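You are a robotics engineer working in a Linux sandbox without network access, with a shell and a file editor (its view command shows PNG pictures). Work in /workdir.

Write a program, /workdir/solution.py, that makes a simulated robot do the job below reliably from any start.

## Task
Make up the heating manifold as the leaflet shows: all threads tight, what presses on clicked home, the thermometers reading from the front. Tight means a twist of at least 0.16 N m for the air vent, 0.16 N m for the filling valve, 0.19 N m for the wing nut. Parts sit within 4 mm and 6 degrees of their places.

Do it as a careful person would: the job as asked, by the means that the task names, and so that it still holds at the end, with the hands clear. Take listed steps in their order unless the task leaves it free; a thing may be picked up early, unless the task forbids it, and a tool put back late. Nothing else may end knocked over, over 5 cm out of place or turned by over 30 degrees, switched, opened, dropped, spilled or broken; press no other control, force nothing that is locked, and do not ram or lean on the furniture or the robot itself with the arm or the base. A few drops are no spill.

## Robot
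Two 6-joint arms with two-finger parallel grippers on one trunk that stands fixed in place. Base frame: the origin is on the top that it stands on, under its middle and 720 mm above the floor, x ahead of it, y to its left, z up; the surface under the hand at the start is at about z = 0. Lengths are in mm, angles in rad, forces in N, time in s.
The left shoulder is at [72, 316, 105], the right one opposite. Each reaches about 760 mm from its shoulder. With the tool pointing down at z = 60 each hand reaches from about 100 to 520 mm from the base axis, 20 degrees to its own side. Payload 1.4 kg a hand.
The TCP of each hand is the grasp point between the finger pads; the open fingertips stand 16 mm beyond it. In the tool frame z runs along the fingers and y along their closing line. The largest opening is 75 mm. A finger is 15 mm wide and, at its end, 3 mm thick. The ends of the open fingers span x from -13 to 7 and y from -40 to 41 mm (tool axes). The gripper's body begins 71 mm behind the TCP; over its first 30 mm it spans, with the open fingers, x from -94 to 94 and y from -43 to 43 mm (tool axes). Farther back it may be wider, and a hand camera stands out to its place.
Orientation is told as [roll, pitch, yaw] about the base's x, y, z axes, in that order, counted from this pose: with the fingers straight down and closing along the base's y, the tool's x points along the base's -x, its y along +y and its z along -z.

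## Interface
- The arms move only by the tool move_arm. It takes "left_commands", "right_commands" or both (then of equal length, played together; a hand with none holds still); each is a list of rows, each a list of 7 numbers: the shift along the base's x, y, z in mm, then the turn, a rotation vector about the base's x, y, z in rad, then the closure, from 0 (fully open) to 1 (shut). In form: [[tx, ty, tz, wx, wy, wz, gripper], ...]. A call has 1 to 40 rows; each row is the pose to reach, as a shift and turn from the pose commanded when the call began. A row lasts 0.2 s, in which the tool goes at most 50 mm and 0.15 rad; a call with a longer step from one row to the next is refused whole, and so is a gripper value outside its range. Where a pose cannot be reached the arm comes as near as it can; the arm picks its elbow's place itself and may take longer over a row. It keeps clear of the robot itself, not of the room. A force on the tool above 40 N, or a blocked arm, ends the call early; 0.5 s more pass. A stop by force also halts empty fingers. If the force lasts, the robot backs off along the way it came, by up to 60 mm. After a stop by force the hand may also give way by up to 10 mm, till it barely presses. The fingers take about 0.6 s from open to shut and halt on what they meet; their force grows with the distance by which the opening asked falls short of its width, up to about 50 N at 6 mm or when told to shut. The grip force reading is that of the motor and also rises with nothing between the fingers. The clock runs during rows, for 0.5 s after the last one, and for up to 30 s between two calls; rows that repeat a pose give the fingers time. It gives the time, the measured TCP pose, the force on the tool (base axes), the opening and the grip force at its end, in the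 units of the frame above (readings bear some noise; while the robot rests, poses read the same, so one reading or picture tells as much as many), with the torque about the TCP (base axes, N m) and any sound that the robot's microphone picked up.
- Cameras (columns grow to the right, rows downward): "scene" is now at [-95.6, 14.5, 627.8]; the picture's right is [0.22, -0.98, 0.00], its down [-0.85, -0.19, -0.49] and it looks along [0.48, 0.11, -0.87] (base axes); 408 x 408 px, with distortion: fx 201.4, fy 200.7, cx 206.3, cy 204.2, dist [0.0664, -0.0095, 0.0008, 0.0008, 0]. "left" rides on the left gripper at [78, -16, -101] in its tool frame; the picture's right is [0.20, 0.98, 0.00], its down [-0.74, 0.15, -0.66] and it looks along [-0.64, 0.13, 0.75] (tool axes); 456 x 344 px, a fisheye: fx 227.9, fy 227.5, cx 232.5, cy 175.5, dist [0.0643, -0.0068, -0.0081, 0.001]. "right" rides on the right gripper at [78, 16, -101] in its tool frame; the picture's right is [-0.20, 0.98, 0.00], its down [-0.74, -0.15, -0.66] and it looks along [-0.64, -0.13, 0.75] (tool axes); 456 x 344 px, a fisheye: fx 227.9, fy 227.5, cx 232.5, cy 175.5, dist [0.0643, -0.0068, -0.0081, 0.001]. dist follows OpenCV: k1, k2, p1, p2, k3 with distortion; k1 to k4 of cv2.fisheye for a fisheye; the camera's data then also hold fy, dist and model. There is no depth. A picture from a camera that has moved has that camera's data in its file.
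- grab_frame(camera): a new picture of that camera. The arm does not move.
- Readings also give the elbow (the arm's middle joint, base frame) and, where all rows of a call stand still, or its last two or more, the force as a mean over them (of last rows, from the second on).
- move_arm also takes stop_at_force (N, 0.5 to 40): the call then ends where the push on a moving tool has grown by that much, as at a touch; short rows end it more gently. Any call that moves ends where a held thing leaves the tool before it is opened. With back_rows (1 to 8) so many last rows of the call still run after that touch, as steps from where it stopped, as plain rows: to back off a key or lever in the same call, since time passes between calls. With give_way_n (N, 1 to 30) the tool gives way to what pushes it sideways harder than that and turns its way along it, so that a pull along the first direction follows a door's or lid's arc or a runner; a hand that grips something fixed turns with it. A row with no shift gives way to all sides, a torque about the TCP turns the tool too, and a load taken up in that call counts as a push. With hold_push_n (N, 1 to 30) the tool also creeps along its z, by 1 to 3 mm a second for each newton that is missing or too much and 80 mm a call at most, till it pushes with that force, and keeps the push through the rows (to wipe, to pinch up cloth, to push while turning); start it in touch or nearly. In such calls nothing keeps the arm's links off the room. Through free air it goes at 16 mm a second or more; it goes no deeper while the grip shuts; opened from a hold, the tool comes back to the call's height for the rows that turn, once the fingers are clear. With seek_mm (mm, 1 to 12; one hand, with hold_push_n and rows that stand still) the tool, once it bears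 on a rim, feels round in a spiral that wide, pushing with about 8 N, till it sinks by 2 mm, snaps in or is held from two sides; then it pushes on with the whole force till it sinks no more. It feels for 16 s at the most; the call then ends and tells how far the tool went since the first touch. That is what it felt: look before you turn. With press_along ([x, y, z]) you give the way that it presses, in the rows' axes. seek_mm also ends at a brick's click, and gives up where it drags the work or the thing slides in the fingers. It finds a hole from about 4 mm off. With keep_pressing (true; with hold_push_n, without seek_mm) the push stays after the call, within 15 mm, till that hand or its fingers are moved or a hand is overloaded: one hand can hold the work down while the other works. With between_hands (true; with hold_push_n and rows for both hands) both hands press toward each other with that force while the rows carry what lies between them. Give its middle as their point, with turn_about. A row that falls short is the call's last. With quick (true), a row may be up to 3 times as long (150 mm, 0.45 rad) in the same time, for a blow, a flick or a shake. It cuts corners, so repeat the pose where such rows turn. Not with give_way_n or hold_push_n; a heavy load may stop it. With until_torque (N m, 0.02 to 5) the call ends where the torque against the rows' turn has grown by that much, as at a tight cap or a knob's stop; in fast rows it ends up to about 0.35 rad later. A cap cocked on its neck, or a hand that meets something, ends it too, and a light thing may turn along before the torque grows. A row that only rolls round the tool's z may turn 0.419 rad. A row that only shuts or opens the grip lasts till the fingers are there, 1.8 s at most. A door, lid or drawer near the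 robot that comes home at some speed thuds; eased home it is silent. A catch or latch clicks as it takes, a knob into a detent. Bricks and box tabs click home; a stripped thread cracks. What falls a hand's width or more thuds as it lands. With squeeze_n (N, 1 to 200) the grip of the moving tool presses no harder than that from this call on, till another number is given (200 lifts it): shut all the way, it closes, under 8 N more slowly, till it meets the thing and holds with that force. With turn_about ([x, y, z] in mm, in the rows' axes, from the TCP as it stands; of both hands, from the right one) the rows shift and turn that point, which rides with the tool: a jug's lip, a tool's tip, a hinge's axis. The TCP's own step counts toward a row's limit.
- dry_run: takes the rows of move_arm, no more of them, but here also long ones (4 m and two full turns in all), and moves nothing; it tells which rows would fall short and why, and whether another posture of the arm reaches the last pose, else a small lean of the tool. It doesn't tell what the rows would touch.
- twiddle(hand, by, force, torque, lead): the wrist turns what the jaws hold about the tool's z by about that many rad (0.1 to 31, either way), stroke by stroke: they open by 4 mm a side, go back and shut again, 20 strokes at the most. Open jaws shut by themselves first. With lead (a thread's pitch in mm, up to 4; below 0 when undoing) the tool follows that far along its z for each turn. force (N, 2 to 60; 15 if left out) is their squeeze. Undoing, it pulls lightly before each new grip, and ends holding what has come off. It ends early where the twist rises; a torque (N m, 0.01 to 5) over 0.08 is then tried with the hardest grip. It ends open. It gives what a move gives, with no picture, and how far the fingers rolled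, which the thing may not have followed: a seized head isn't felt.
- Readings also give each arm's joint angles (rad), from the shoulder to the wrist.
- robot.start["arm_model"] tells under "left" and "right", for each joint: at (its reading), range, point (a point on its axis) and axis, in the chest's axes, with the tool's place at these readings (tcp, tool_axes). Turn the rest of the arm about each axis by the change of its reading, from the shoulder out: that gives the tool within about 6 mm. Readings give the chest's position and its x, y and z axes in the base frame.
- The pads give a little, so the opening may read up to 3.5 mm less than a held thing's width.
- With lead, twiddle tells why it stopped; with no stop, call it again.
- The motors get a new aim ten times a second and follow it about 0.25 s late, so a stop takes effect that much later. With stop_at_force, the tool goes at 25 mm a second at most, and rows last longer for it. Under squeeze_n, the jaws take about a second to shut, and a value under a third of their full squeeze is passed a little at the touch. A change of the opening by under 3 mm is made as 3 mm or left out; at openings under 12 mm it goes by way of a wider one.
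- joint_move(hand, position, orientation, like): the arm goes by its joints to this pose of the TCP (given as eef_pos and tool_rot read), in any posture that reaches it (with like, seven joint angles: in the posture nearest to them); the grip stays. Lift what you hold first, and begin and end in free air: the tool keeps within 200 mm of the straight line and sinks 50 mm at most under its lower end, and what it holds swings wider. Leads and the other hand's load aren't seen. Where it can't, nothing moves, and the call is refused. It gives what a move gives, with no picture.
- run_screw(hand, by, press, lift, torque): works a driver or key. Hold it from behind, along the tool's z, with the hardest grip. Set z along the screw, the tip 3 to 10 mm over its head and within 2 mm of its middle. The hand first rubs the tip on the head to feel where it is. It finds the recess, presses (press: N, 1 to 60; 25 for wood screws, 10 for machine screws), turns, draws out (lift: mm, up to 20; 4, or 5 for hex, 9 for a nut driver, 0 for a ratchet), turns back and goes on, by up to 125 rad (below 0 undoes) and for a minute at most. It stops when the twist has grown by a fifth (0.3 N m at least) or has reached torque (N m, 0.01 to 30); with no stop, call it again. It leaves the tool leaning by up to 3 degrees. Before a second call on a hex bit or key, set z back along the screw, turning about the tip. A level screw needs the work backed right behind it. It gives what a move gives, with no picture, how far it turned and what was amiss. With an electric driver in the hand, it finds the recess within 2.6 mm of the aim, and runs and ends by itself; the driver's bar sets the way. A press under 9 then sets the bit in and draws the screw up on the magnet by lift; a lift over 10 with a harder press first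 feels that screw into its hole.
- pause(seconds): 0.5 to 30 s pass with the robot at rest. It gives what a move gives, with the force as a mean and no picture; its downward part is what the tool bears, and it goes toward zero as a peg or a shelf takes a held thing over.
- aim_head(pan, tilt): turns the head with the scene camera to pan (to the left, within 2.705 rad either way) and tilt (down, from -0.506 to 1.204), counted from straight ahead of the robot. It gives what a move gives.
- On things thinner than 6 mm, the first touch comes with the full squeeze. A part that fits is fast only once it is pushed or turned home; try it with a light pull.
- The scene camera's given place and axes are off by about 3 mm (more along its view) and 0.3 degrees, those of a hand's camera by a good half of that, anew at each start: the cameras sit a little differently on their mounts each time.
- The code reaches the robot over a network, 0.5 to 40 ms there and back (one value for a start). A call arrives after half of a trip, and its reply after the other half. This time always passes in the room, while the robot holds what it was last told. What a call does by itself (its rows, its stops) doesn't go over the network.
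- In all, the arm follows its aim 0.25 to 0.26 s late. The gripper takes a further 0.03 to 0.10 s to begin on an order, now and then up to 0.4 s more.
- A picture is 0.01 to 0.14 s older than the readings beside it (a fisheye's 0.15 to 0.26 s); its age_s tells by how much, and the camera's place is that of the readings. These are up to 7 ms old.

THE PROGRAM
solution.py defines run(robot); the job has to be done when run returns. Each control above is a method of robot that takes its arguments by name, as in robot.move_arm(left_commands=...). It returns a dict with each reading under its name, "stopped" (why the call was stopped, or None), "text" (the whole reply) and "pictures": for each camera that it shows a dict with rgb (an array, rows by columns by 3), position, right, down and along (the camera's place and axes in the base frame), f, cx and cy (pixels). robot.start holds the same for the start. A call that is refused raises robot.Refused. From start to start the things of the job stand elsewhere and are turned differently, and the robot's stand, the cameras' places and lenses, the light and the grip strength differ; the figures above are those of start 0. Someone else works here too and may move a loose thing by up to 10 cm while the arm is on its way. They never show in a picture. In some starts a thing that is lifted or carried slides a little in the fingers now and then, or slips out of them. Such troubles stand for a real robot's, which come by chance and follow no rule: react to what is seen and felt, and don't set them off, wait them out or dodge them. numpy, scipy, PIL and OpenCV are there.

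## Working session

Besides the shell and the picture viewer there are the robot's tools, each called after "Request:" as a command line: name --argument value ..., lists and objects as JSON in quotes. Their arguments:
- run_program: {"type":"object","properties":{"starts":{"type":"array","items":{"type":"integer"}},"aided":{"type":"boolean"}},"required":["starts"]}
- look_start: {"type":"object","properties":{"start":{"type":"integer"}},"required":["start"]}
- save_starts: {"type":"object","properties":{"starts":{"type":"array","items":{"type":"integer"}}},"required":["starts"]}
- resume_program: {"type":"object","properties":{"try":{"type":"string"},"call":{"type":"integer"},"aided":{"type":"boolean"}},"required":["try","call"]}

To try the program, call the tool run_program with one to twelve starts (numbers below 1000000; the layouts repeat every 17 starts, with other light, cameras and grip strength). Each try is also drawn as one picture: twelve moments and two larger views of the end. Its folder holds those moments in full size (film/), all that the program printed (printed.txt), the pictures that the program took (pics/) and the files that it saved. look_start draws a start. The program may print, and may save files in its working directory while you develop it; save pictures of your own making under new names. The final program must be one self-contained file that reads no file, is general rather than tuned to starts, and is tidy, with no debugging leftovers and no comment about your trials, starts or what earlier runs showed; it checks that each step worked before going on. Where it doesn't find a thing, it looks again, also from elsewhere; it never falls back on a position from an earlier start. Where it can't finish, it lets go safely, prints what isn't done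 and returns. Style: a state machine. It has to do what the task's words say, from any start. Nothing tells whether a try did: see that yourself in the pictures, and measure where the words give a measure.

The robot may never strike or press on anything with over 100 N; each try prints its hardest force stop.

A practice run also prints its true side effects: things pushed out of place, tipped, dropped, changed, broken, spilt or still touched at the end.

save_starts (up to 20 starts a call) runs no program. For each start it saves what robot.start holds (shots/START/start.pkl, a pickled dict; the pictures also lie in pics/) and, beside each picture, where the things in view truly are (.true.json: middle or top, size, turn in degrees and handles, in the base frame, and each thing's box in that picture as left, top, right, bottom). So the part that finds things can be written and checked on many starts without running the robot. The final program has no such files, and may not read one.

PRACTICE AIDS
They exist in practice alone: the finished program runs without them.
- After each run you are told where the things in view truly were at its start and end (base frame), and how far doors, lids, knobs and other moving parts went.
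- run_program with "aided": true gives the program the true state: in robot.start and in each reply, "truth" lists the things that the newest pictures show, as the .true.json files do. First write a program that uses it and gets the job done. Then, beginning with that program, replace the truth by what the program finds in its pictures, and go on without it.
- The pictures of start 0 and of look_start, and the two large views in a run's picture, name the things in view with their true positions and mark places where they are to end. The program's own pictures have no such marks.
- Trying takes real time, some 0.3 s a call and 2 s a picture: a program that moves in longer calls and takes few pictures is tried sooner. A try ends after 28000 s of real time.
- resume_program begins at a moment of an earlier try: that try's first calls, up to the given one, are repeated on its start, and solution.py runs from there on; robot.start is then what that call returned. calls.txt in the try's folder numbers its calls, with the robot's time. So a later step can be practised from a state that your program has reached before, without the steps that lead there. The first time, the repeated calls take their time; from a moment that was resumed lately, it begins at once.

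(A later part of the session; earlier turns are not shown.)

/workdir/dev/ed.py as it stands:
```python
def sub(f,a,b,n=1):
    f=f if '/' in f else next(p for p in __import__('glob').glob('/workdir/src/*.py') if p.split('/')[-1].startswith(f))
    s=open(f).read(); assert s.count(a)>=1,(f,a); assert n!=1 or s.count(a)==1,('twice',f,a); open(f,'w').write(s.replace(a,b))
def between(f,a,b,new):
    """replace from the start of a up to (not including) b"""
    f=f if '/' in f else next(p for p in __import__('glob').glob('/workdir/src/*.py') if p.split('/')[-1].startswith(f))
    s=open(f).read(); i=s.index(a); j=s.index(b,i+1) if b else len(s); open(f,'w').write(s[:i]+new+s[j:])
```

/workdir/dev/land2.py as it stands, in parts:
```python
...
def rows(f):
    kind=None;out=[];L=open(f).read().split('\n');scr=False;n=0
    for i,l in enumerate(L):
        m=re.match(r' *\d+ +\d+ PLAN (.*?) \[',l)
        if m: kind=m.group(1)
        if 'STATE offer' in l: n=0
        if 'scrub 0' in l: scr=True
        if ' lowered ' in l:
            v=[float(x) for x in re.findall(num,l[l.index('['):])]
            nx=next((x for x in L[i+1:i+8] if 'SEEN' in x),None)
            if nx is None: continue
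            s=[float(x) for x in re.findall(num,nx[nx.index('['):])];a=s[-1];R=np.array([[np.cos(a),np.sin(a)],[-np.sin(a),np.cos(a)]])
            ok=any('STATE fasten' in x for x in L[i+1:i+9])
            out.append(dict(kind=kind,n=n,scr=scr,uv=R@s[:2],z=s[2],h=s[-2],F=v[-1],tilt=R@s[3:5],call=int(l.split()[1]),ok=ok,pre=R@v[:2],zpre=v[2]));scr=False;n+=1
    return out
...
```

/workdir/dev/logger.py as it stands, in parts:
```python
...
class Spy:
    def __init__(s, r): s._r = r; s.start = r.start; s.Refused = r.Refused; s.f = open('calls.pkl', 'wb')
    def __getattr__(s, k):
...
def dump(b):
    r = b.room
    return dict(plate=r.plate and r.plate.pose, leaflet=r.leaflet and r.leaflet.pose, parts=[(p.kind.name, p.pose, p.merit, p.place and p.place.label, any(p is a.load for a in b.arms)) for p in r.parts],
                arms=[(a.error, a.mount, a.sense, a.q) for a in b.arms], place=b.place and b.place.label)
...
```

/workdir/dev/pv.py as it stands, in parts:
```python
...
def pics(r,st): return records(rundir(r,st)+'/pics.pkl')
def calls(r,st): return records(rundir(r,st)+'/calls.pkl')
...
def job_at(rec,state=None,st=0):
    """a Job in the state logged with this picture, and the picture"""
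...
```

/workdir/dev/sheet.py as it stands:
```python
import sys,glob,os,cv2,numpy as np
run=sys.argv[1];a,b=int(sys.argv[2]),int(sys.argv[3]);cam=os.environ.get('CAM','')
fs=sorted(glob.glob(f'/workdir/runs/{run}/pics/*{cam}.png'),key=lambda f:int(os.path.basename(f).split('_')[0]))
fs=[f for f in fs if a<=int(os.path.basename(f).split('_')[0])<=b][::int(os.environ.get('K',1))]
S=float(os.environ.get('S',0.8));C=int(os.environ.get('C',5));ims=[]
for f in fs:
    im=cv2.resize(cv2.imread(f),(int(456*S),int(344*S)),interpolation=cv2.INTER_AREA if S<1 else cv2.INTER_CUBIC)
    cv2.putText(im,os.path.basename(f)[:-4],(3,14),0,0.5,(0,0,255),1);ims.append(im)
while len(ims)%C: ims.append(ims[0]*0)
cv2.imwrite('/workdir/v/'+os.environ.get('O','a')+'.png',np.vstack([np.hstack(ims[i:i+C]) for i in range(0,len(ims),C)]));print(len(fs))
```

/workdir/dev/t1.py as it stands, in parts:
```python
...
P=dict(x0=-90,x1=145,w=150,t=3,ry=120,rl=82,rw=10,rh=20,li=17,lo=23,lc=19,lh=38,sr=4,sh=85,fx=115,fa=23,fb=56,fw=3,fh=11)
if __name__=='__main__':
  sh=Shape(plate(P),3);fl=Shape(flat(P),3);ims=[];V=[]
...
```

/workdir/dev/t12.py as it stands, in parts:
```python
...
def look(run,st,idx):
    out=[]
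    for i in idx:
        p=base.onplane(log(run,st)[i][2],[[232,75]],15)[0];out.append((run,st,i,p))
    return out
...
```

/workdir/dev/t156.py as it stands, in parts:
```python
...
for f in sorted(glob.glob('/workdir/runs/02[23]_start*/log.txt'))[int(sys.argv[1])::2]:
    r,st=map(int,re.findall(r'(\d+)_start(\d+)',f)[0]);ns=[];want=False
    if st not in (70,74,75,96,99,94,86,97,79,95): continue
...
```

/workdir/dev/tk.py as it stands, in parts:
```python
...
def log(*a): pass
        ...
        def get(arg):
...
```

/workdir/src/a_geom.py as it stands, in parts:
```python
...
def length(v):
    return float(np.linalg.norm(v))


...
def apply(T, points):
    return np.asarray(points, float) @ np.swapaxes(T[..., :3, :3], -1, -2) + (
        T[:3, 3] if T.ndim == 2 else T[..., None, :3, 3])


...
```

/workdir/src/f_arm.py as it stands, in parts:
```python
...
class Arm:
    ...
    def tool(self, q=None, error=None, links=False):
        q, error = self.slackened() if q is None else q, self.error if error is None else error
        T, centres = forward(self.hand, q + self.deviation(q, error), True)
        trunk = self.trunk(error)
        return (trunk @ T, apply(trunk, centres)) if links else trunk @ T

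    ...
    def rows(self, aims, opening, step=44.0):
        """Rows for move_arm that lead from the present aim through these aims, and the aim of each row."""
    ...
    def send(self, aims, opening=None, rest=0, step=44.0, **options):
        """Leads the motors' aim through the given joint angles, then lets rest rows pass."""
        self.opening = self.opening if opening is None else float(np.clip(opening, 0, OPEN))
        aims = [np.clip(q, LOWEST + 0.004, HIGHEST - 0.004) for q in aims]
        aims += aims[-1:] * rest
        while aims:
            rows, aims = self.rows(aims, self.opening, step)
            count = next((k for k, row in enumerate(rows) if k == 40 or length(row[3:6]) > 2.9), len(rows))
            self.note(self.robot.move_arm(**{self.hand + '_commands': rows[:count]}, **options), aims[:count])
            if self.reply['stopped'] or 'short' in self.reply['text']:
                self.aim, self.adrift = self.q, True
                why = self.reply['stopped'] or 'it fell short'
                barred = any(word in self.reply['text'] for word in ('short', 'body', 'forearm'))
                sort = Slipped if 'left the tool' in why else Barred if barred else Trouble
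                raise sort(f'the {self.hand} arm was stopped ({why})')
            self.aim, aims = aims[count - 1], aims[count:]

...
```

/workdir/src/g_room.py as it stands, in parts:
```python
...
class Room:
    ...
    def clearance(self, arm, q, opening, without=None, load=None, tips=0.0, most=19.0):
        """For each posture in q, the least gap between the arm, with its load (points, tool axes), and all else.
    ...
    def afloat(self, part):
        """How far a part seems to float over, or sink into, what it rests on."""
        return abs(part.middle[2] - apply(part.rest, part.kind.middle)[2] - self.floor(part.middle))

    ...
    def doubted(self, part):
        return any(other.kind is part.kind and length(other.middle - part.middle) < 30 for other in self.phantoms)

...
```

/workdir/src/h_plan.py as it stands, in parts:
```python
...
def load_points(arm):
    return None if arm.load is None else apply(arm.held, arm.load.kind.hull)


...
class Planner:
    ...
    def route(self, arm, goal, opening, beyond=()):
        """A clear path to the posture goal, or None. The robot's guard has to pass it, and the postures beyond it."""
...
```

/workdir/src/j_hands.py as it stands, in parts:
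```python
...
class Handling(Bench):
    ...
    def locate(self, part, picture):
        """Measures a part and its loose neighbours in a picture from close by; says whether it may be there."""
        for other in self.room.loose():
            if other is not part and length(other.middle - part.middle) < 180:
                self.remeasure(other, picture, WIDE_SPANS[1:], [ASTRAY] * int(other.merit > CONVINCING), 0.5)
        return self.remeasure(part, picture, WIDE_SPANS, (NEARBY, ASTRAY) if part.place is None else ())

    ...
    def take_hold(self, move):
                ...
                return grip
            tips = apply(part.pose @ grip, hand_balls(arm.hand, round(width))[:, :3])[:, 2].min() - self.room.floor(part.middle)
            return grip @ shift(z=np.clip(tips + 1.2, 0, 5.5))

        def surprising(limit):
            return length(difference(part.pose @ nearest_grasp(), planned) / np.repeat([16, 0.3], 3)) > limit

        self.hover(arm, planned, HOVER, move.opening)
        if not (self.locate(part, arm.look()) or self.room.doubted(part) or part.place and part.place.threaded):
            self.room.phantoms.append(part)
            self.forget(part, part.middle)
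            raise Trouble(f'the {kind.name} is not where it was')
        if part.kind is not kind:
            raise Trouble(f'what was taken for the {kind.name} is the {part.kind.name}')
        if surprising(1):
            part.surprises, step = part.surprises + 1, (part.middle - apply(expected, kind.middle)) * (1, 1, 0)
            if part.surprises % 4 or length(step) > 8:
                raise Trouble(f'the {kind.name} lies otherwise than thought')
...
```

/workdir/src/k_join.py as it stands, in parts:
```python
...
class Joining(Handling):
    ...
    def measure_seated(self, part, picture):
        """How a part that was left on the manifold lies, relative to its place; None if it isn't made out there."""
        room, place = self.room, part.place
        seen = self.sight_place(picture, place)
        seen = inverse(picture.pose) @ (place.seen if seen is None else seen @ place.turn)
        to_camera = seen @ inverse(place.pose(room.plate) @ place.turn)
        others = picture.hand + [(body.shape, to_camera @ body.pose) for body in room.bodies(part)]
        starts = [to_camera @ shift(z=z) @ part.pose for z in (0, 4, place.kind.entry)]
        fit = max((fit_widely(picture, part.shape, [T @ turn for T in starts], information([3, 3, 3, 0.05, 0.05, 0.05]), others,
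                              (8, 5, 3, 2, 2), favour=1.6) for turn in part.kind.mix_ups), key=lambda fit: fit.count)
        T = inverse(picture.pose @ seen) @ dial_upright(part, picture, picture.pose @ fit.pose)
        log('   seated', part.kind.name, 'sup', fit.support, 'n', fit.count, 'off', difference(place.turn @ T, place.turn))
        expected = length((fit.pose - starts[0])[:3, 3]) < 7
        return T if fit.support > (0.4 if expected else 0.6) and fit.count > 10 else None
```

```bash
cd /workdir && grep -n "def follow" -A32 src/f_arm.py; grep -n "def send" -A32 src/f_arm.py; cat > dev/slips.py <<'E'
from pv import *
import re
for d in sorted(glob.glob('/workdir/runs/0[12]*_start*/calls.pkl')):
    r,st=map(int,re.findall(r'(\d+)_start(\d+)',d)[0])
    if r<19: continue
    L=open(d.replace('calls.pkl','log.txt')).read().split('\n')
    if not any('left the tool' in l for l in L): continue
    C=calls(r,st)
    if r==19 or not globals().get('shown_'): shown_=1;print(str(C[5])[:900]);break
E
cd dev && python3 slips.py; cat logger.py | head -50
```

```text
210:    def follow(self, path, opening=None, rest=3, step=44.0, exact=False, halt=0):
211-        """Moves along a path of postures, each joint's aim running ahead by its lag.
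212-
213-        exact takes that lag up before each leg, and halt is the number of rows for which it waits at each corner.
214-        """
215-        aims, last, way = [], self.q, np.zeros(6)
216-        for q in path:
217-            q = q + FLEX * self.bearing(q)
218-            before, way = way, np.where(np.abs(q - last) > 0.004, np.sign(q - last), 0)
219-            aims += aims[-1:] * halt + [self.aim_for(last, 0.8 * way)] * int(exact and (way != before).any())
220-            aims.append(self.aim_for(q, way))
221-            last = q
222-        self.send(aims, opening, rest, step)
223-
224-    def jog(self, steps, extra=0.0):
225-        """A small move of some joints, while the others stay at rest in the middle of their friction."""
226-        start, way = self.q, np.sign(steps)
227-        count = int(np.abs(steps).max() / 0.012) + 2
228-        self.send([self.aim_for(start + t * steps, way * min(1.0, 0.75 + t)) + t * way * extra
229-                   for t in np.linspace(0, 1, count)], rest=3)
230-
231-    def raised(self, q, heights):
232-        """The postures with the TCP at these heights above that of q; far out, only shoulder and wrist move."""
233-        start, postures = forward(self.hand, q)[:3, 3], np.tile(q, (len(heights), 1))
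234-        outward = (start - arm_base(self.hand)) * (1, 1, 0)
235-        if length(outward) < 190:
236-            return backward(self.hand, np.array([shift(z=h) @ forward(self.hand, q) for h in heights]))
237-        outward = unit(outward)
238-        for _ in range(4):
239-            T, centres = forward(self.hand, postures, True)
240-            miss = start + np.outer(heights, EZ) - T[:, :3, 3]
241-            shoulder, knuckle = (T[:, :3, 3] - centres[:, k] for k in (0, 2))
242-            postures[:, 1] -= miss[:, 2] / np.maximum(shoulder @ outward, 90)
134:    def send(self, aims, opening=None, rest=0, step=44.0, **options):
135-        """Leads the motors' aim through the given joint angles, then lets rest rows pass."""
136-        self.opening = self.opening if opening is None else float(np.clip(opening, 0, OPEN))
137-        aims = [np.clip(q, LOWEST + 0.004, HIGHEST - 0.004) for q in aims]
138-        aims += aims[-1:] * rest
139-        while aims:
140-            rows, aims = self.rows(aims, self.opening, step)
141-            count = next((k for k, row in enumerate(rows) if k == 40 or length(row[3:6]) > 2.9), len(rows))
142-            self.note(self.robot.move_arm(**{self.hand + '_commands': rows[:count]}, **options), aims[:count])
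143-            if self.reply['stopped'] or 'short' in self.reply['text']:
144-                self.aim, self.adrift = self.q, True
145-                why = self.reply['stopped'] or 'it fell short'
146-                barred = any(word in self.reply['text'] for word in ('short', 'body', 'forearm'))
147-                sort = Slipped if 'left the tool' in why else Barred if barred else Trouble
148-                raise sort(f'the {self.hand} arm was stopped ({why})')
149-            self.aim, aims = aims[count - 1], aims[count:]
150-
151-    def would_pass(self, path):
152-        """Whether the robot's own guard lets the arm follow this path."""
153-        rows = self.rows(path, self.opening, 70.0)[0]
154-        rows = rows[::-1][::math.ceil(len(rows) / 40)][::-1]
155-        try:
156-            return 'short' not in self.robot.dry_run(**{self.hand + '_commands': rows})['text']
157-        except self.robot.Refused:
158-            return False
159-
160-    def would_reach(self, q, opening):
161-        """Whether the robot's own guard allows this posture at all."""
162-        row = [*map(float, difference(forward(self.hand, q), forward(self.hand, self.aim))), 1 - opening / OPEN]
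163-        try:
164-            return 'no clear posture' not in self.robot.dry_run(**{self.hand + '_commands': [row]})['text']
165-        except self.robot.Refused:
166-            return True
(6, 'pause', {'seconds': 0.5}, {'stopped': None, 'text': 't: 11.5\nleft_eef_pos: [238.2, 586.4, 351.6]\nleft_tool_rot: [0.023, -0.933, 1.0]\nleft_force: [-0.8, -1.2, -2.0]\nleft_mean force: [-0.44, -1.27, -1.61]\nleft_moment: [0.02, -0.03, 0.08]\nleft_width: 75.0\nleft_grasp_force: 0.0\nleft_joint angles: [-1.005, -0.157, 0.0, 1.26, 1.105, 1.588, -0.003]\nleft_elbow: [48.9, 281.9, 365.7]\nright_eef_pos: [239.1, -585.1, 354.8]\nright_tool_rot: [-0.004, -0.941, -1.007]\nright_force: [-0.3, 0.1, 0.2]\nright_mean force: [-0.19, 0.78, -0.79]\nright_moment: [-0.02, 0.03, 0.02]\nright_width: 75.0\nright_grasp_force: 0.2\nright_joint angles: [-1.009, -0.157, 0.0, 1.248, 1.11, 1.574, 0.0]\nright_elbow: [49.1, -282.1, 366.1]\nchest position: [0.1, 0.1, 105.0]\nchest axes: [[1.0, 0.0, 0.0], [0.0, 1.0, 0.0], [0.0, 0.0, 1.0]]\nhead pan, tilt: [0.0, 1.0]', 't': 11.5, 'left_eef_pos': [238.2, 586.4, 351


# ---- development logging
import pickle, time, io, base64, zlib, traceback
np.set_printoptions(precision=3, suppress=True, linewidth=200)
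_LOG = open('log.txt', 'w'); _PICS = []; _T0 = time.time(); _ROB = {}
FORMS = {f.name: f for k in KINDS.values() for f in k.forms}
def _fmt(x):
    if isinstance(x, (list, tuple)) and len(x) and all(isinstance(v, (int, float)) for v in x): x = np.array(x, float)
    if isinstance(x, np.ndarray) and x.ndim == 1:
        if len(x) == 6 and np.abs(x[:3]).max() > 0.2: return '[%.1f %.1f %.1f|%.3f %.3f %.3f]' % tuple(x)
        return '[' + ' '.join('%.3g' % round(v, 3) for v in x) + ']'
    return '%.3g' % round(x, 3) if isinstance(x, float) else str(x)
def log(*a):
    _LOG.write('%4.0f %3d ' % (_ROB.get('t', 0), _ROB.get('n', 0)) + ' '.join(map(_fmt, a)) + '\n'); _LOG.flush()
class Spy:
    def __init__(s, r): s._r = r; s.start = r.start; s.Refused = r.Refused; s.f = open('calls.pkl', 'wb')
    def __getattr__(s, k):
        def call(**kw):
            o = getattr(s._r, k)(**kw); _ROB['n'] = _ROB.get('n', 0) + 1; _ROB['t'] = o.get('t', _ROB.get('t', 0))
            if k == 'grab_frame': _ROB['pic'] = o['pictures'][kw['camera']]
            else:
                pickle.dump((_ROB['n'], k, kw, {a: b for a, b in o.items() if a != 'pictures'}), s.f); s.f.flush()
                odd = [l for l in o['text'].split('\n') if l and not l.startswith(('t:', 'left_', 'right_', 'chest', 'head pan', 'left joints allow', 'right joints allow', 'every row', 'stops so far'))]
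                if odd and not (k == 'dry_run' and len(list(kw.values())[0]) == 1): log('    !', k, ' / '.join(odd)[:400])
            return o
        return call
_look = Arm.look; _PF = open('pics.pkl', 'wb')
def look(self):
    p = _look(self); d = dict(_ROB['pic']); d['rgb'] = cv2.imencode('.jpg', d['rgb'][..., ::-1], [cv2.IMWRITE_JPEG_QUALITY, 97, cv2.IMWRITE_JPEG_SAMPLING_FACTOR, cv2.IMWRITE_JPEG_SAMPLING_FACTOR_444])[1]
    pickle.dump(dict(n=_ROB['n'], data=d, pose=p.pose, mount=self.mount, width=self.width, hand=self.hand, q=self.slackened(), held=self.held, load=self.load and self.load.kind.name, state=_ROB['dump']() if 'dump' in _ROB else None), _PF); _PF.flush()
    return p
Arm.look = look
def dump(b):
    r = b.room
    return dict(plate=r.plate and r.plate.pose, leaflet=r.leaflet and r.leaflet.pose, parts=[(p.kind.name, p.pose, p.merit, p.place and p.place.label, any(p is a.load for a in b.arms)) for p in r.parts],
                arms=[(a.error, a.mount, a.sense, a.q) for a in b.arms], place=b.place and b.place.label)
def checkpoint(b):
    class P(pickle.Pickler):
        def persistent_id(s, o):
            if isinstance(o, type) and globals().get(o.__name__) is o: return ('g', o.__name__)
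            if isinstance(o, Kind): return ('k', o.name)
            if isinstance(o, Spy): return ('r', 0)
            if isinstance(o, Planner): return ('p', 0)
            if isinstance(o, Shape):
                if o is LEAFLET: return ('g', 'LEAFLET')
                for k in FORMS.values():
                    if k.shape is o: return ('s', k.name)
            if isinstance(o, np.ndarray) and o.ndim == 3 and o.size > 1e5: return ('z', o.shape)
    f = io.BytesIO(); P(f).dump((b, _ROB['n'])); open('ck_%04d.bin' % _ROB['n'], 'wb').write(zlib.compress(f.getvalue())); log('checkpoint', _ROB['n'])
```

```bash
cd /workdir && cat > dev/slips.py <<'E'
import glob,pickle,re,numpy as np
def records(f):
    f=open(f,'rb');out=[]
    while True:
        try: out.append(pickle.load(f))
        except Exception: return out
R=[]
for d in sorted(glob.glob('/workdir/runs/0[12]*_start*/calls.pkl')):
    r,st=map(int,re.findall(r'(\d+)_start(\d+)',d)[0])
    if r<17: continue
    L=open(d.replace('calls.pkl','log.txt')).read().split('\n')
    idx=[i for i,l in enumerate(L) if 'TROUBLE' in l and 'left the tool' in l]
    if not idx: continue
    C={c[0]:c for c in records(d)}
    for i in idx:
        n=int(L[i].split()[1]);c=C.get(n)
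        if not c: continue
        g=next(l for l in L[:i][::-1] if '  grip ' in l);name=g.split('grip ')[1].split(' above')[0]
        hand='left' if 'left_commands' in c[2] else 'right';rows=np.array(c[2][hand+'_commands']);k=int(re.findall(r'row (\d+)',L[i])[0])
        P=np.r_[[[0,0,0]],rows[:,:3]];v=np.diff(P,axis=0)[max(k-3,0):k]/0.2
        p=np.array(c[3][hand+'_eef_pos'])
        nx=[l for l in L[i:] if ' PLAN' in l or 'CLEAR' in l][:1]
        lost=next((l for l in L[i:i+8] if 'LOST' in l),'')
        if name.startswith(('actuator','flow','air','filling')):
            m=re.findall(r'\[([-\d.e+ ]+)\]',nx[0]) if nx else []
            q=np.array(m[0].split(),float) if m and 'NO' not in nx[0] else np.full(3,np.nan)
            R.append(f'{name[:10]:10s} {r}/{st} n{n} row {k}/{len(rows)} tcp {p.round()} vh {np.linalg.norm(v[:,:2],axis=1).round()} next {q.round()}')
print('\n'.join(sorted(R)).replace('.',''))
E
python3 dev/slips.py; for s in 93 101 105; do echo $s; python3 - <<E
import glob,json,os
fs=sorted(glob.glob('/workdir/runs/024_start$s/pics/*right.json'),key=lambda f:int(os.path.basename(f).split('_')[0]))
print(len(fs))
E
done
```

```text
actuator   19/35 n2665 row 8/8 tcp [ 323 -418   84] vh [0 0 0] next [ 265 -229   20]
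actuator   19/35 n2735 row 8/11 tcp [ 234 -402   72] vh [1 0 1] next [ 252 -430   20]
actuator   19/36 n2389 row 8/9 tcp [ 275 -325   81] vh [1 0 0] next [ 382 -490   26]
actuator   19/36 n2597 row 13/23 tcp [ 484 -242   81] vh [102  99  97] next [nan nan nan]
actuator   19/36 n2639 row 10/24 tcp [ 333 -154   85] vh [24 25 27] next [nan nan nan]
actuator   19/38 n1362 row 7/22 tcp [ 230 -584   67] vh [26 25 24] next [ 167 -271   21]
actuator   20/63 n1571 row 5/27 tcp [ 323 -631  122] vh [ 0 33 32] next [nan nan nan]
actuator   20/66 n1456 row 9/9 tcp [ 355 -535   82] vh [0 0 0] next [ 354 -625   22]
actuator   20/66 n1606 row 12/20 tcp [ 409 -576  112] vh [64 74 85] next [nan nan nan]
actuator   23/100 n1532 row 8/8 tcp [ 357 -626   80] vh [0 0 0] next [ 342 -547   19]
actuator   23/100 n1664 row 6/21 tcp [ 413 -389  140] vh [201 196 192] next [ 513 -570   20]
actuator   23/100 n1698 row 28/29 tcp [ 422 -518   64] vh [2 0 0] next [ 450 -650   19]
actuator   23/100 n1902 row 15/17 tcp [ 266 -423   74] vh [15 15  0] next [nan nan nan]
actuator   23/86 n2405 row 7/8 tcp [207 -96  84] vh [0 0 0] next [221 -84  24]
actuator   23/87 n175 row 5/25 tcp [ 421 -278  167] vh [7 0 0] next [ 295 -267   20]
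actuator   23/87 n1929 row 12/27 tcp [ 449 -303  160] vh [115 113 111] next [nan nan nan]
actuator   23/94 n1748 row 8/8 tcp [ 350 -596   71] vh [0 0 0] next [ 416 -544   20]
actuator   23/96 n2128 row 5/26 tcp [ 394 -473  156] vh [  0   0 109] next [ 302 -639   20]
actuator   23/97 n1332 row 23/27 tcp [ 401 -342  207] vh [114 115 117] next [ 318 -636   20]
actuator   23/97 n1349 row 9/26 tcp [ 319 -619   85] vh [20 21 22] next [ 425 -418   24]
actuator   23/97 n1420 row 10/40 tcp [ 451 -466  210] vh [120 121 122] next [ 629 -523   20]
air vent   19/39 n7446 row 8/9 tcp [210 189  94] vh [2 0 0] next [227 183  28]
air vent   19/43 n1989 row 7/8 tcp [258 437  66] vh [1 0 0] next [nan nan nan]
air vent   23/87 n2403 row 8/8 tcp [479 405  74] vh [0 0 0] next [505 391  17]
filling va 18/15 n2299 row 7/8 tcp [462 215  57] vh [1 0 0] next [nan nan nan]
filling va 18/15 n2589 row 6/8 tcp [466 214  58] vh [1 1 0] next [nan nan nan]
filling va 20/63 n1966 row 9/9 tcp [228 136  92] vh [0 0 0] next [217 173  15]
filling va 22/68 n2212 row 5/35 tcp [468 456 261] vh [ 4 13 30] next [436 422  15]
filling va 23/96 n2351 row 9/11 tcp [266 294  56] vh [1 0 0] next [nan nan nan]
flow meter 20/66 n1331 row 6/8 tcp [162  54  72] vh [2 2 0] next [171  -0  12]
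flow meter 22/68 n1262 row 9/14 tcp [365  71 132] vh [189 195 198] next [205 151  28]
flow meter 23/100 n1373 row 8/9 tcp [265 137  69] vh [1 0 0] next [311 179  12]
93
334
101
374
105
288
```

View /workdir/runs/024_start105/film.png

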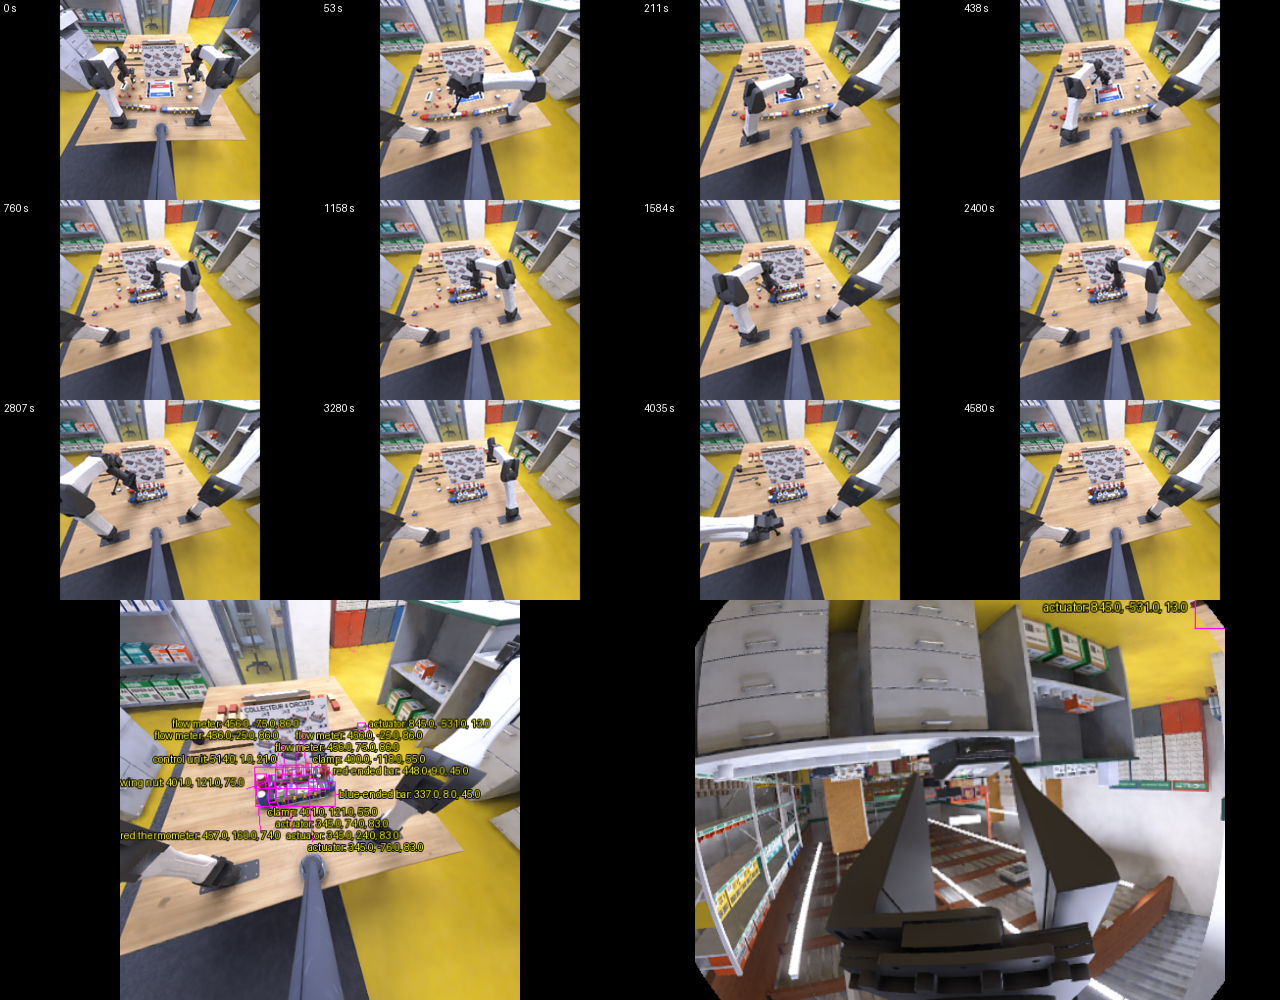

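```bash
cd /workdir && grep -n "def rows" -A22 src/f_arm.py; grep -n "def rise" -A14 src/f_arm.py; grep -n "^HOVER\|BENCH_HALF =\|HOVER =\|HOVER," src/[efgh]*.py | head -4; sed -n 1,58p src/h_plan.py; cat > dev/t160.py <<'E'
from pv import *
import re
def cases(names=('actuator',),rs='02[23]'):
    for f in sorted(glob.glob(f'/workdir/runs/{rs}_start*/log.txt')):
        r,st=map(int,re.findall(r'(\d+)_start(\d+)',f)[0]);L=open(f).read().split('\n');ns=[]
        for i,l in enumerate(L):
            if ('STATE offer' in l or 'STATE set_down' in l) and ' hold ' in L[i-1] and any(k in L[i-1] for k in names): ns.append((int(l.split()[1]),'offer' in l))
        P=pics(r,st)
        for i,p in enumerate(P[:-1]):
            for n,o in ns:
                if p['n']==n and P[i+1]['load']==p['load']:
                    yield dict(r=r,st=st,offer=o,rec=p,goal=P[i+1]['state']['arms'][[ 'right','left'].index(p['hand'])][3])
if __name__=='__main__':
    C=list(cases(('actuator','flow meter','air vent')));pickle.dump(C,open('/workdir/v/carries.pkl','wb'));print(len(C))
E
cd dev && time python3 t160.py
```

```text
116:    def rows(self, aims, opening, step=44.0):
117-        """Rows for move_arm that lead from the present aim through these aims, and the aim of each row."""
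118-        dense = [self.aim]
119-        for goal in aims:
120-            for count in itertools.count(1):
121-                piece = np.linspace(dense[-1], goal, count + 1)
122-                T = forward(self.hand, piece)
123-                if (np.linalg.norm(np.diff(T[:, :3, 3], axis=0), axis=1).max() < step
124-                        and np.linalg.norm(np.diff(T[:, :3, :3], axis=0), axis=(1, 2)).max() < step / 230):
125-                    break
126-            dense += list(piece[1:])
127-        T = forward(self.hand, np.array(dense))
128-        steps = np.array([difference(A, T[0]) for A in T])
129-        for before, step in zip(steps, steps[1:]):
130-            if length(step[3:] - before[3:]) > pi:
131-                step[3:] -= 2 * pi * unit(step[3:])
132-        return [[*map(float, step), 1 - opening / OPEN] for step in steps[1:]], dense[1:]
133-
134-    def send(self, aims, opening=None, rest=0, step=44.0, **options):
135-        """Leads the motors' aim through the given joint angles, then lets rest rows pass."""
136-        self.opening = self.opening if opening is None else float(np.clip(opening, 0, OPEN))
137-        aims = [np.clip(q, LOWEST + 0.004, HIGHEST - 0.004) for q in aims]
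138-        aims += aims[-1:] * rest
284:    def rise(self, height, opening=None):
285-        heights = np.linspace(0, height, int(height / 12) + 2)[1:]
286-        self.follow(self.raised(self.slackened(), heights), opening, step=16.0, exact=True)
287-
288-    def steer(self, goal, point, slack, tries=6):
289-        """Trims the posture until lowering the shoulder alone leads to goal. Gives the miss that remains."""
290-        extra = np.zeros(6)
291-        for _ in range(tries):
292-            steps, miss = self.correction(goal, point, slack)
293-            steps[1], start = 0, self.q
294-            if not steps.any() or length(miss / slack) < 1:
295-                return miss
296-            below = (goal - self.tool(self.slackened() + steps))[2] @ (*point, 1)
297-            steps[1] = (below > -1) * (below + 3) / self.sink(self.q, point)
298-            self.jog(steps + PLAY * (np.sign(steps) - self.sense) * (steps != 0), extra)
src/h_plan.py:5:HOVER = 45.0
src/h_plan.py:7:BENCH_HALF = 530.0


# ------------------------------------------------------------------------------------------- planning

HOVER = 45.0
REGRASP_COST = 4.0
BENCH_HALF = 530.0


class Move:
    """One pick and place: the arm, the part, the number of the grasp and the opening before it.

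    stops are the poses in which the part may be set down on the bench; they are None if it goes to its place.
    """

    def __init__(self, arm, part, number, opening, stops, cost):
        self.arm, self.part, self.number, self.opening, self.stops, self.cost = arm, part, number, opening, stops, cost


def load_points(arm):
    return None if arm.load is None else apply(arm.held, arm.load.kind.hull)


def column(arm, T, heights):
    """The postures with the tool at these heights above T."""
    return arm.near_joints(np.array([shift(z=h) @ T for h in heights]))


def posture_cost(arm, T):
    """How awkward it is to work with the tool at T; infinite where the arm can't."""
    q = arm.joints(T)
    room = leeway(q)
    return np.where(room > 0.04, 1.5 * ramp(-room, -0.2, -0.04) ** 2 + ramp(-q[..., 2], -0.85, -0.4) ** 2
                    + 2 * (1 + T[..., 2, 2]), np.inf)


def bench_cost(kind, T, numbers=slice(None)):
    """For grasps of a part that rests at T: how near the hand comes to the bench, and how lopsided it holds.

    A nut that lies on its barrel may have rolled onto one wing; only upright fingers then meet both wings.
    """
    tools, widths, loose = T @ kind.grasps[numbers], kind.widths[numbers], kind.loose[numbers]
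    cost = np.full(len(tools), np.inf)
    suited = np.where(loose, abs(T[2, 2] - kind.rests[-1][2, 2]) < 0.5, np.abs(tools[:, 2, 1]) < (0.55 if kind.round else 0.2))
    index = np.nonzero(suited & (tools[:, 2, 2] < -0.4))[0]
    for width in np.unique(widths[index]):
        some = index[widths[index] == width]
        balls = hand_balls('right', round(min(width + 16, OPEN)))
        height = apply(tools[some], balls[:, :3])[..., 2] - balls[:, 3]
        tips, body = height[:, balls[:, 2] > -12].min(1), height[:, balls[:, 2] <= -12].min(1)
        fits = (tips > (0.5 if kind.round else -1.5)) & (body > 2.5)
        cost[some] = np.where(fits, 2 * ramp(-body, -14, -2.5) ** 2 + ramp(-tips, -3, 0), np.inf)
    rolls = not kind.round and abs(T[2, 2]) < 0.2
    awkward = (4 + 3 * rolls if len(kind.rests) > 1 else 8) + np.maximum(widths - kind.widths[0], 0) / 25
    cost += np.where(loose, awkward, 6 * rolls * ramp(tools[:, 2, 2], -0.92, -0.72))
    return cost + 8 * tools[:, 2, 1] ** 2

Traceback (most recent call last):
  File "/workdir/dev/t160.py", line 14, in <module>
    C=list(cases(('actuator','flow meter','air vent')));pickle.dump(C,open('/workdir/v/carries.pkl','wb'));print(len(C))
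  File "/workdir/dev/t160.py", line 8, in cases
    P=pics(r,st)
  File "/workdir/dev/pv.py", line 10, in pics
    def pics(r,st): return records(rundir(r,st)+'/pics.pkl')
                           ~~~~~~~^^^^^^^^^^^^^^^^^^^^^^^^^^
  File "/workdir/dev/pv.py", line 5, in records
    f=open(f,'rb');out=[]
FileNotFoundError: [Errno 2] No such file or directory: '/workdir/runs/022_start68/pics.pkl'

real	0m2.742s
user	0m2.365s
sys	0m0.118s
```

```bash
cd /workdir/dev && sed -i "s/        P=pics(r,st)/        if not os.path.exists(rundir(r,st)+'\/pics.pkl'): continue\n        P=pics(r,st)/" t160.py && time python3 t160.py && cat > t161.py <<'E'
from pv import *
C=pickle.load(open('/workdir/v/carries.pkl','rb'));C=[c for c in C if sys.argv[1] in c['rec']['load']][::int(sys.argv[2])]
R=[]
for c in C:
    b,arm,pic=job_at(c['rec'],st=c['st']);t=time.time()
    path=b.planner.route(arm,c['goal'],arm.width)
    if path is None: print('none',c['st'],c['rec']['n']);continue
    path=[arm.q]+path;q=np.concatenate([np.linspace(a,z,30) for a,z in zip(path,path[1:])]);T=arm.tool(q)
    w=np.maximum(np.linalg.norm(np.diff(T[:,:3,3],axis=0),axis=1),230*np.linalg.norm(np.diff(T[:,:3,:3],axis=0),axis=(1,2)))
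    h=apply(T,load_points(arm))[...,2].min(1)
    R.append((c['offer'],h[0],h[-1],h.max(),(h[1:]*w).sum()/w.sum(),w.sum(),len(path)-2,time.time()-t,b.room.clearance(arm,q[::2],arm.width,load=load_points(arm),most=40).min()))
R=np.array(R)
for o in (0,1):
    print('offer' if o else 'setdown',(R[:,0]==o).sum(),'cols: start end max mean len vias time clear');print(np.percentile(R[R[:,0]==o][:,1:],[10,50,75,90,100],axis=0).round(1))
E
time python3 t161.py actuator 1
```

```text
407
setdown 118 cols: start end max mean len vias time clear
[[  39.1   23.4   40.8   34.7  259.1    0.     0.    16.8]
 [  43.2   27.5   77.4   50.9  714.     1.     0.1   26.7]
 [  44.9   28.9   84.4   59.1  855.1    2.     0.1   28.9]
 [  46.4   30.1  108.6   80.   974.6    2.     0.1   30.5]
 [  49.9   36.3  171.8  135.4 1277.3    2.     0.4   32.8]]
offer 87 cols: start end max mean len vias time clear
[[  40.2   82.6  118.7  106.6  496.5    1.     0.2    4. ]
 [  43.2   86.3  162.9  125.4  735.2    2.     0.3    5. ]
 [  44.9   88.   169.3  149.6  823.2    2.     0.4   15.4]
 [  45.6   89.7  182.   153.7  935.2    2.     0.7   21.4]
 [  46.8   92.3  248.4  193.8 1304.3    2.     1.3   27. ]]
real	0m4.882s
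user	0m3.480s
sys	0m0.741s

real	0m50.974s
user	0m47.886s
sys	0m0.193s
```

```bash
cd /workdir && sed -n '/^class Picture/,/def pixels/p' src/d_vision.py; grep -n "def look" -A14 src/f_arm.py; grep -n "def fit_widely" -A16 src/d_vision.py; grep -n "def colour_share" -A20 src/[dg]_*.py | cut -d- -f3-; grep -h -B4 -A7 "seated clamp.* \(1[89]\|2[0-9]\)\.[0-9]|" runs/02[23]_start*/log.txt | cut -c1-150 | head -60
```

```text
class Picture:
    """One camera picture with its lens model and, per pixel, how well it suits each colour."""

    def __init__(self, data):
        self.rgb = np.ascontiguousarray(data['rgb'])
        self.fisheye = data.get('model') == 'fisheye'
        self.focal = np.array([data['f'], data.get('fy', data['f'])])
        self.middle = np.array([data['cx'], data['cy']])
        self.dist = np.r_[np.asarray(data.get('dist', []), float), np.zeros(5)]
        u, _, vt = np.linalg.svd(np.array([data['right'], data['down'], data['along']], float).T)
        self.pose = pose(data['position'], u @ vt)
        self.size = np.array(self.rgb.shape[1::-1])
        self.hand, self.arm, self.q, self.opening = [], None, None, None

    def update(self):
        """For a hand's camera: takes its true pose, and that of the hand before it, from what is known of the arm."""
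        self.pose = self.arm.tool(self.q) @ self.arm.mount
        self.hand = [(hand_shape(round(self.opening)), inverse(self.arm.mount))]

    @functools.lru_cache(2)
    def layers(self):
        """The picture in floats, its grain and its colours. These are bulky, so only the latest ones are kept."""
        rgb = self.rgb.astype(np.float32)
        grain = self._grain(rgb)
        return rgb, grain, self._colours(rgb, grain)

    @staticmethod
    def _grain(rgb):
        """Per pixel, the sharpness of an edge there (0 to 1) and twice the angle of its normal, as a complex number."""
        light = np.sqrt(rgb + 8)
        slope = cv2.Sobel(light, -1, 1, 0) + 1j * cv2.Sobel(light, -1, 0, 1)
        square = (slope ** 2).sum(2)
        real, imaginary, size = (cv2.GaussianBlur(v, (0, 0), 0.7) for v in (square.real, square.imag, (abs(slope) ** 2).sum(2)))
        return (real + 1j * imaginary) / (size + GRAIN_FLOOR)

    @staticmethod
    def _colours(rgb, grain):
        r, g, b = np.log(cv2.GaussianBlur(rgb, (0, 0), 0.6) + 8).transpose(2, 0, 1)
        u, v, light = r - g, b - g, (r + g + b) / 3
        wood = (u > 0.07) & (u < 0.32) & (v < -0.06) & (v > -0.36) & (light > 4.4) & (r < 5.55)
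        usual = np.median(np.c_[u[wood], v[wood], light[wood]], 0) if wood.sum() > 1500 else (0.17, -0.17, 5.0)
        clipped, yellow = ramp(r, 5.53, 5.56), ramp(v / usual[1], 0.2, 0.5)
        u, v, level = u - usual[0] + 0.17, v - usual[1] - 0.17, usual[2]
        red = ramp(u + 0.35 * np.minimum(v, 0), 0.25, 0.45)
        blue = ramp(v - u, 0.35, 0.6)
        brass = ramp(-v, 0.33, 0.52) * (1 - red)
        plain = np.clip(1 - red - blue - brass, 0, 1)
        warm, dim = np.maximum(ramp(u - v, 0.14, 0.27), clipped * yellow), ramp(level - light, 0.35, 0.7)
        neutral = plain * (1 - warm)
        busy = ramp(cv2.GaussianBlur(abs(grain), (0, 0), 1.5), 0.25, 0.55)
        brass = np.maximum(brass, 0.6 * clipped * plain * cv2.dilate(np.float32(brass), np.ones((9, 9))))
        suits = np.zeros(rgb.shape[:2] + (ANY + 1,), np.float32)
        for colour, value in ((WOOD, plain * warm), (RED, red), (BLUE, blue), (BRASS, brass), (STEEL, neutral),
                              (GREY, neutral), (WHITE, neutral * (1 - 0.6 * dim)), (HAND, plain * dim), (HOLE, 0.7),
                              (DARK, neutral * ramp(level - light, 0.1, 0.45)), (CHROME, np.maximum(neutral, 0.55 * plain * busy))):
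            suits[..., colour] = value
        return suits

    def pixels(self, p):
354:    def look(self):
355-        """A picture from the hand's camera, with the camera's true pose and the hand's own shape."""
356-        picture = Picture(self.robot.grab_frame(camera=self.hand)['pictures'][self.hand])
357-        self.q = refined(self.hand, self.q, picture.pose @ inverse(self.told_mount), 0.001)
358-        picture.arm, picture.q, picture.opening = self, self.slackened(), self.width
359-        picture.update()
360-        return picture
361-
362-    def find_mount(self, pictures):
363-        """Measures where the camera really sits on the hand, from how it sees the fingers."""
364-        steps = []
365-        for picture in pictures:
366-            shape, T = picture.hand[0]
367-            fit = fit_edges(picture, shape, T, information([2.5] * 3 + [0.003] * 3), ground=ANY, spans=(12, 8, 5, 3, 2))
368-            if fit.support > 0.7:
229:def fit_widely(picture, shape, starts, prior, others, spans, anchor=None, enough=0.85, favour=1.15):
230-    """The best of the fits from several poses; an earlier one is kept unless a later one is favour times as good."""
231-    best = None
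232-    for T in starts:
233-        fit = fit_edges(picture, shape, T, prior, others, spans=spans, anchor=anchor)
234-        if best is None or fit.support * fit.count > favour * best.support * best.count:
235-            best = fit
236-        if best.support > enough and best.count > 30:
237-            break
238-    return best
239-
240-
241-def information(spread, R=np.eye(3), lever=(0, 0, 0)):
242-    """Information matrix of a pose whose six spreads are given in the axes R, for the point lever from its origin."""
243-    B = np.kron(np.eye(2), R.T)
244-    B[:3, 3:] = R.T @ np.cross(lever, np.eye(3))
245-    return B.T @ np.diag(1 / np.asarray(spread, float) ** 2) @ B
src/g_room.py:188:def colour_share(picture, kind, T, others):
    """How well what shows of a part at T (camera axes) suits its colours, and how much of it shows."""
    point, normal, colour, _ = kind.skin
    p = apply(T, point)
    front, uv = np.maximum(-(unit(p) * (normal @ T[:3, :3].T)).sum(1), 0) * (colour != ANY), picture.pixels(p)
    shown = front * picture.inside(uv) * (first_hit([(kind.shape, T)] + others, unit(p))[0] > np.linalg.norm(p, axis=1) - 1.5)
    return shown @ picture.suit(uv, colour) / (shown.sum() + 1e-6), shown.sum() / front.sum()


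def dial_heading(picture, T):
    """The pose of a thermometer, turned so that its x axis points to the top of the dial, and how clear that is."""
    r, a = np.meshgrid(np.arange(2, 16.1, 0.5), np.radians(np.arange(360)), indexing='ij')
    x, y = r * np.cos(a), r * np.sin(a)
    p = apply(inverse(picture.pose) @ T, np.stack([x, y, 0 * x + DIAL_TOP], -1))
    seen = first_hit(picture.hand, unit(p.reshape(-1, 3)))[0].reshape(r.shape) > np.linalg.norm(p, axis=-1)
    uv = picture.pixels(p)
    light = picture.colour_at(uv).min(-1)
    ink = np.clip(1 - light / np.median(light, 1, keepdims=True), 0, 0.5) * seen
    ticks = (r > 12.5) * (np.abs(wrap(a)) < 2.3) * np.exp(-(r * wrap(a, pi / 6)) ** 2)
    text = np.exp(-((x + 9) / 3.3) ** 4 - (y / 4.8) ** 4)
    needle = (r < 10.5) * np.exp(-(r * wrap(a - 1.49)) ** 2)
 941 592 STATE fasten
 941 592    aside [-1.84 -3.48]
 948 594 STATE check
 948 595    manifold sup 0.666 n 560 off [1.7 0.9 0.2|0.003 -0.007 -0.006]
 948 595    seated clamp sup 0.396 n 40.1 off [-0.4 2.1 21.7|-0.017 0.045 -0.016]
 948 595 DONE left clamp
 948 595 STATE choose
 948 595 checkpoint 595
 948 615 PLAN right wing nut [306 -413 9.04] merit 0.499 right cost 9.016992 final False tilt 0.262
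 948 615 STATE pick
 964 619    remeasure actuator q 0.987 first 0.987 hidden False n 76.7 moved [-2.1 5.4 -1.1|0.005 0.009 -0.128]
 964 619    remeasure wing nut q 0 first 0 hidden False n 6.39 moved [-14.1 -11.8 0.0|0.002 -0.004 0.173]
--
 669 394 STATE fasten
 669 394    aside [-1.67 -1.71]
 675 396 STATE check
 675 397    manifold sup 0.713 n 573 off [0.8 -0.9 -0.3|-0.003 -0.009 -0.011]
 675 397    seated clamp sup 0.477 n 54.1 off [0.5 2.3 18.2|0.007 -0.010 0.002]
 675 397 DONE left clamp
 675 397 STATE choose
 675 397 checkpoint 397
 675 397 PLAN right wing nut [472 -631 8.46] merit 0.461 right cost 13.719797 final False tilt 0.822
 675 397 STATE pick
 686 401    remeasure actuator q 0.967 first 0.967 hidden False n 110 moved [0.4 4.6 2.1|-0.002 0.008 -0.019]
 686 401    remeasure wing nut q 0.557 first 0.394 hidden False n 91 moved [1.4 4.9 -2.6|-0.234 0.319 -0.023]
--
 937 621 STATE fasten
 937 621    aside [-2.84 -3.94]
 943 623 STATE check
 943 624    manifold sup 0.692 n 572 off [0.5 0.7 -0.9|-0.003 -0.007 -0.006]
 943 624    seated clamp sup 0.382 n 44.5 off [0.1 1.6 21.2|-0.001 -0.014 0.000]
 943 624 DONE left clamp
 943 624 STATE choose
 943 624 checkpoint 624
 943 624 PLAN right wing nut [410 -510 9.04] merit 0.732 right cost 8.514076 final False tilt 0.393
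 943 624 STATE pick
 956 628    remeasure actuator q 0.903 first 0.903 hidden False n 89.6 moved [-1.1 1.6 -1.0|0.001 -0.001 0.004]
 956 628    remeasure wing nut q 0.947 first 0.947 hidden False n 97.6 moved [-0.2 2.7 -0.4|-0.042 -0.177 0.002]
--
 765 493 STATE fasten
 765 493    aside [-0.774 -1.5]
 770 495 STATE check
 770 496    manifold sup 0.805 n 797 off [-0.4 1.4 -1.8|0.006 -0.010 0.002]
 770 496    seated clamp sup 0.46 n 54.2 off [-0.5 2.8 23.2|-0.012 -0.006 0.006]
 770 496 DONE left clamp
 770 496 STATE choose
 770 496 checkpoint 496
 770 496 PLAN right wing nut [242 -644 9.04] merit 0.397 right cost 25.741135 final False tilt 0
 770 496 STATE pick
 782 501    remeasure actuator q 0.792 first 0.792 hidden False n 91 moved [-4.9 -5.4 -3.6|-0.003 0.001 0.016]
 782 501    remeasure wing nut q 0 first 0 hidden True n 0 moved [5.2 5.6 -0.1|0.034 0.009 0.124]
--
 705 416 STATE fasten
 705 416    aside [-0.23 -0.244]
 710 418 STATE check
 710 419    manifold sup 0.793 n 791 off [-0.5 1.7 -0.9|-0.002 -0.008 0.005]
 710 419    seated clamp sup 0.577 n 64.6 off [1.0 1.9 19.8|-0.005 -0.030 0.005]
 710 419 DONE left clamp
 710 419 STATE choose
 710 419 checkpoint 419
```

```bash
cd /workdir && PYTHONPATH=dev python3 - <<'E'
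from ed import *
sub('k','''        """How a part that was left on the manifold lies, relative to its place; None if it isn't made out there."""''',
'''        """How a part that was left on the manifold lies, relative to its place; None if it isn't made out there.

        One that was in its seat when the fingers opened can't have got back onto the rim.
        """''')
sub('k','''for z in (0, 4, place.kind.entry)]''','''for z in ((0, 4) if place.fast else (0, 4, place.kind.entry))]''')
sub('k','''        expected = length((fit.pose - starts[0])[:3, 3]) < 7
''','''        expected = length((fit.pose - starts[0])[:3, 3]) < (4 if place.fast else 7)
''')
sub('j','''        if not (self.locate(part, arm.look()) or self.room.doubted(part) or part.place and part.place.threaded):
''','''        certain = part.place.threaded if part.place else kind.joint == 'lay' and self.room.afloat(part) > 15
        if not (self.locate(part, arm.look()) or self.room.doubted(part) or certain):
''')
E
grep -h "seated" runs/02[0-3]_start*/log.txt | sed 's/off \[//; s/[]|]/ /g' | awk '{n=NF; d=sqrt($(n-5)^2+$(n-4)^2+$(n-3)^2); if(d>4 && d<12 && ($4=="clamp"||$5=="bar")) print}'; S=0.8 C=5 python3 dev/sheet.py 024_start92 427 477
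```

```text
 727 424    seated clamp sup 0.653 n 45.1 -0.4 -0.1 4.9 -0.012 0.081 -0.019 
 626 358    seated clamp sup 0.715 n 75.7 0.4 -2.8 3.2 0.006 -0.028 -0.017 
 683 409    seated clamp sup 0.599 n 52.6 0.3 1.1 5.7 -0.016 0.042 -0.021 
 758 472    seated clamp sup 0.56 n 29.5 -0.0 -0.1 4.3 0.002 -0.010 0.003 
13
```

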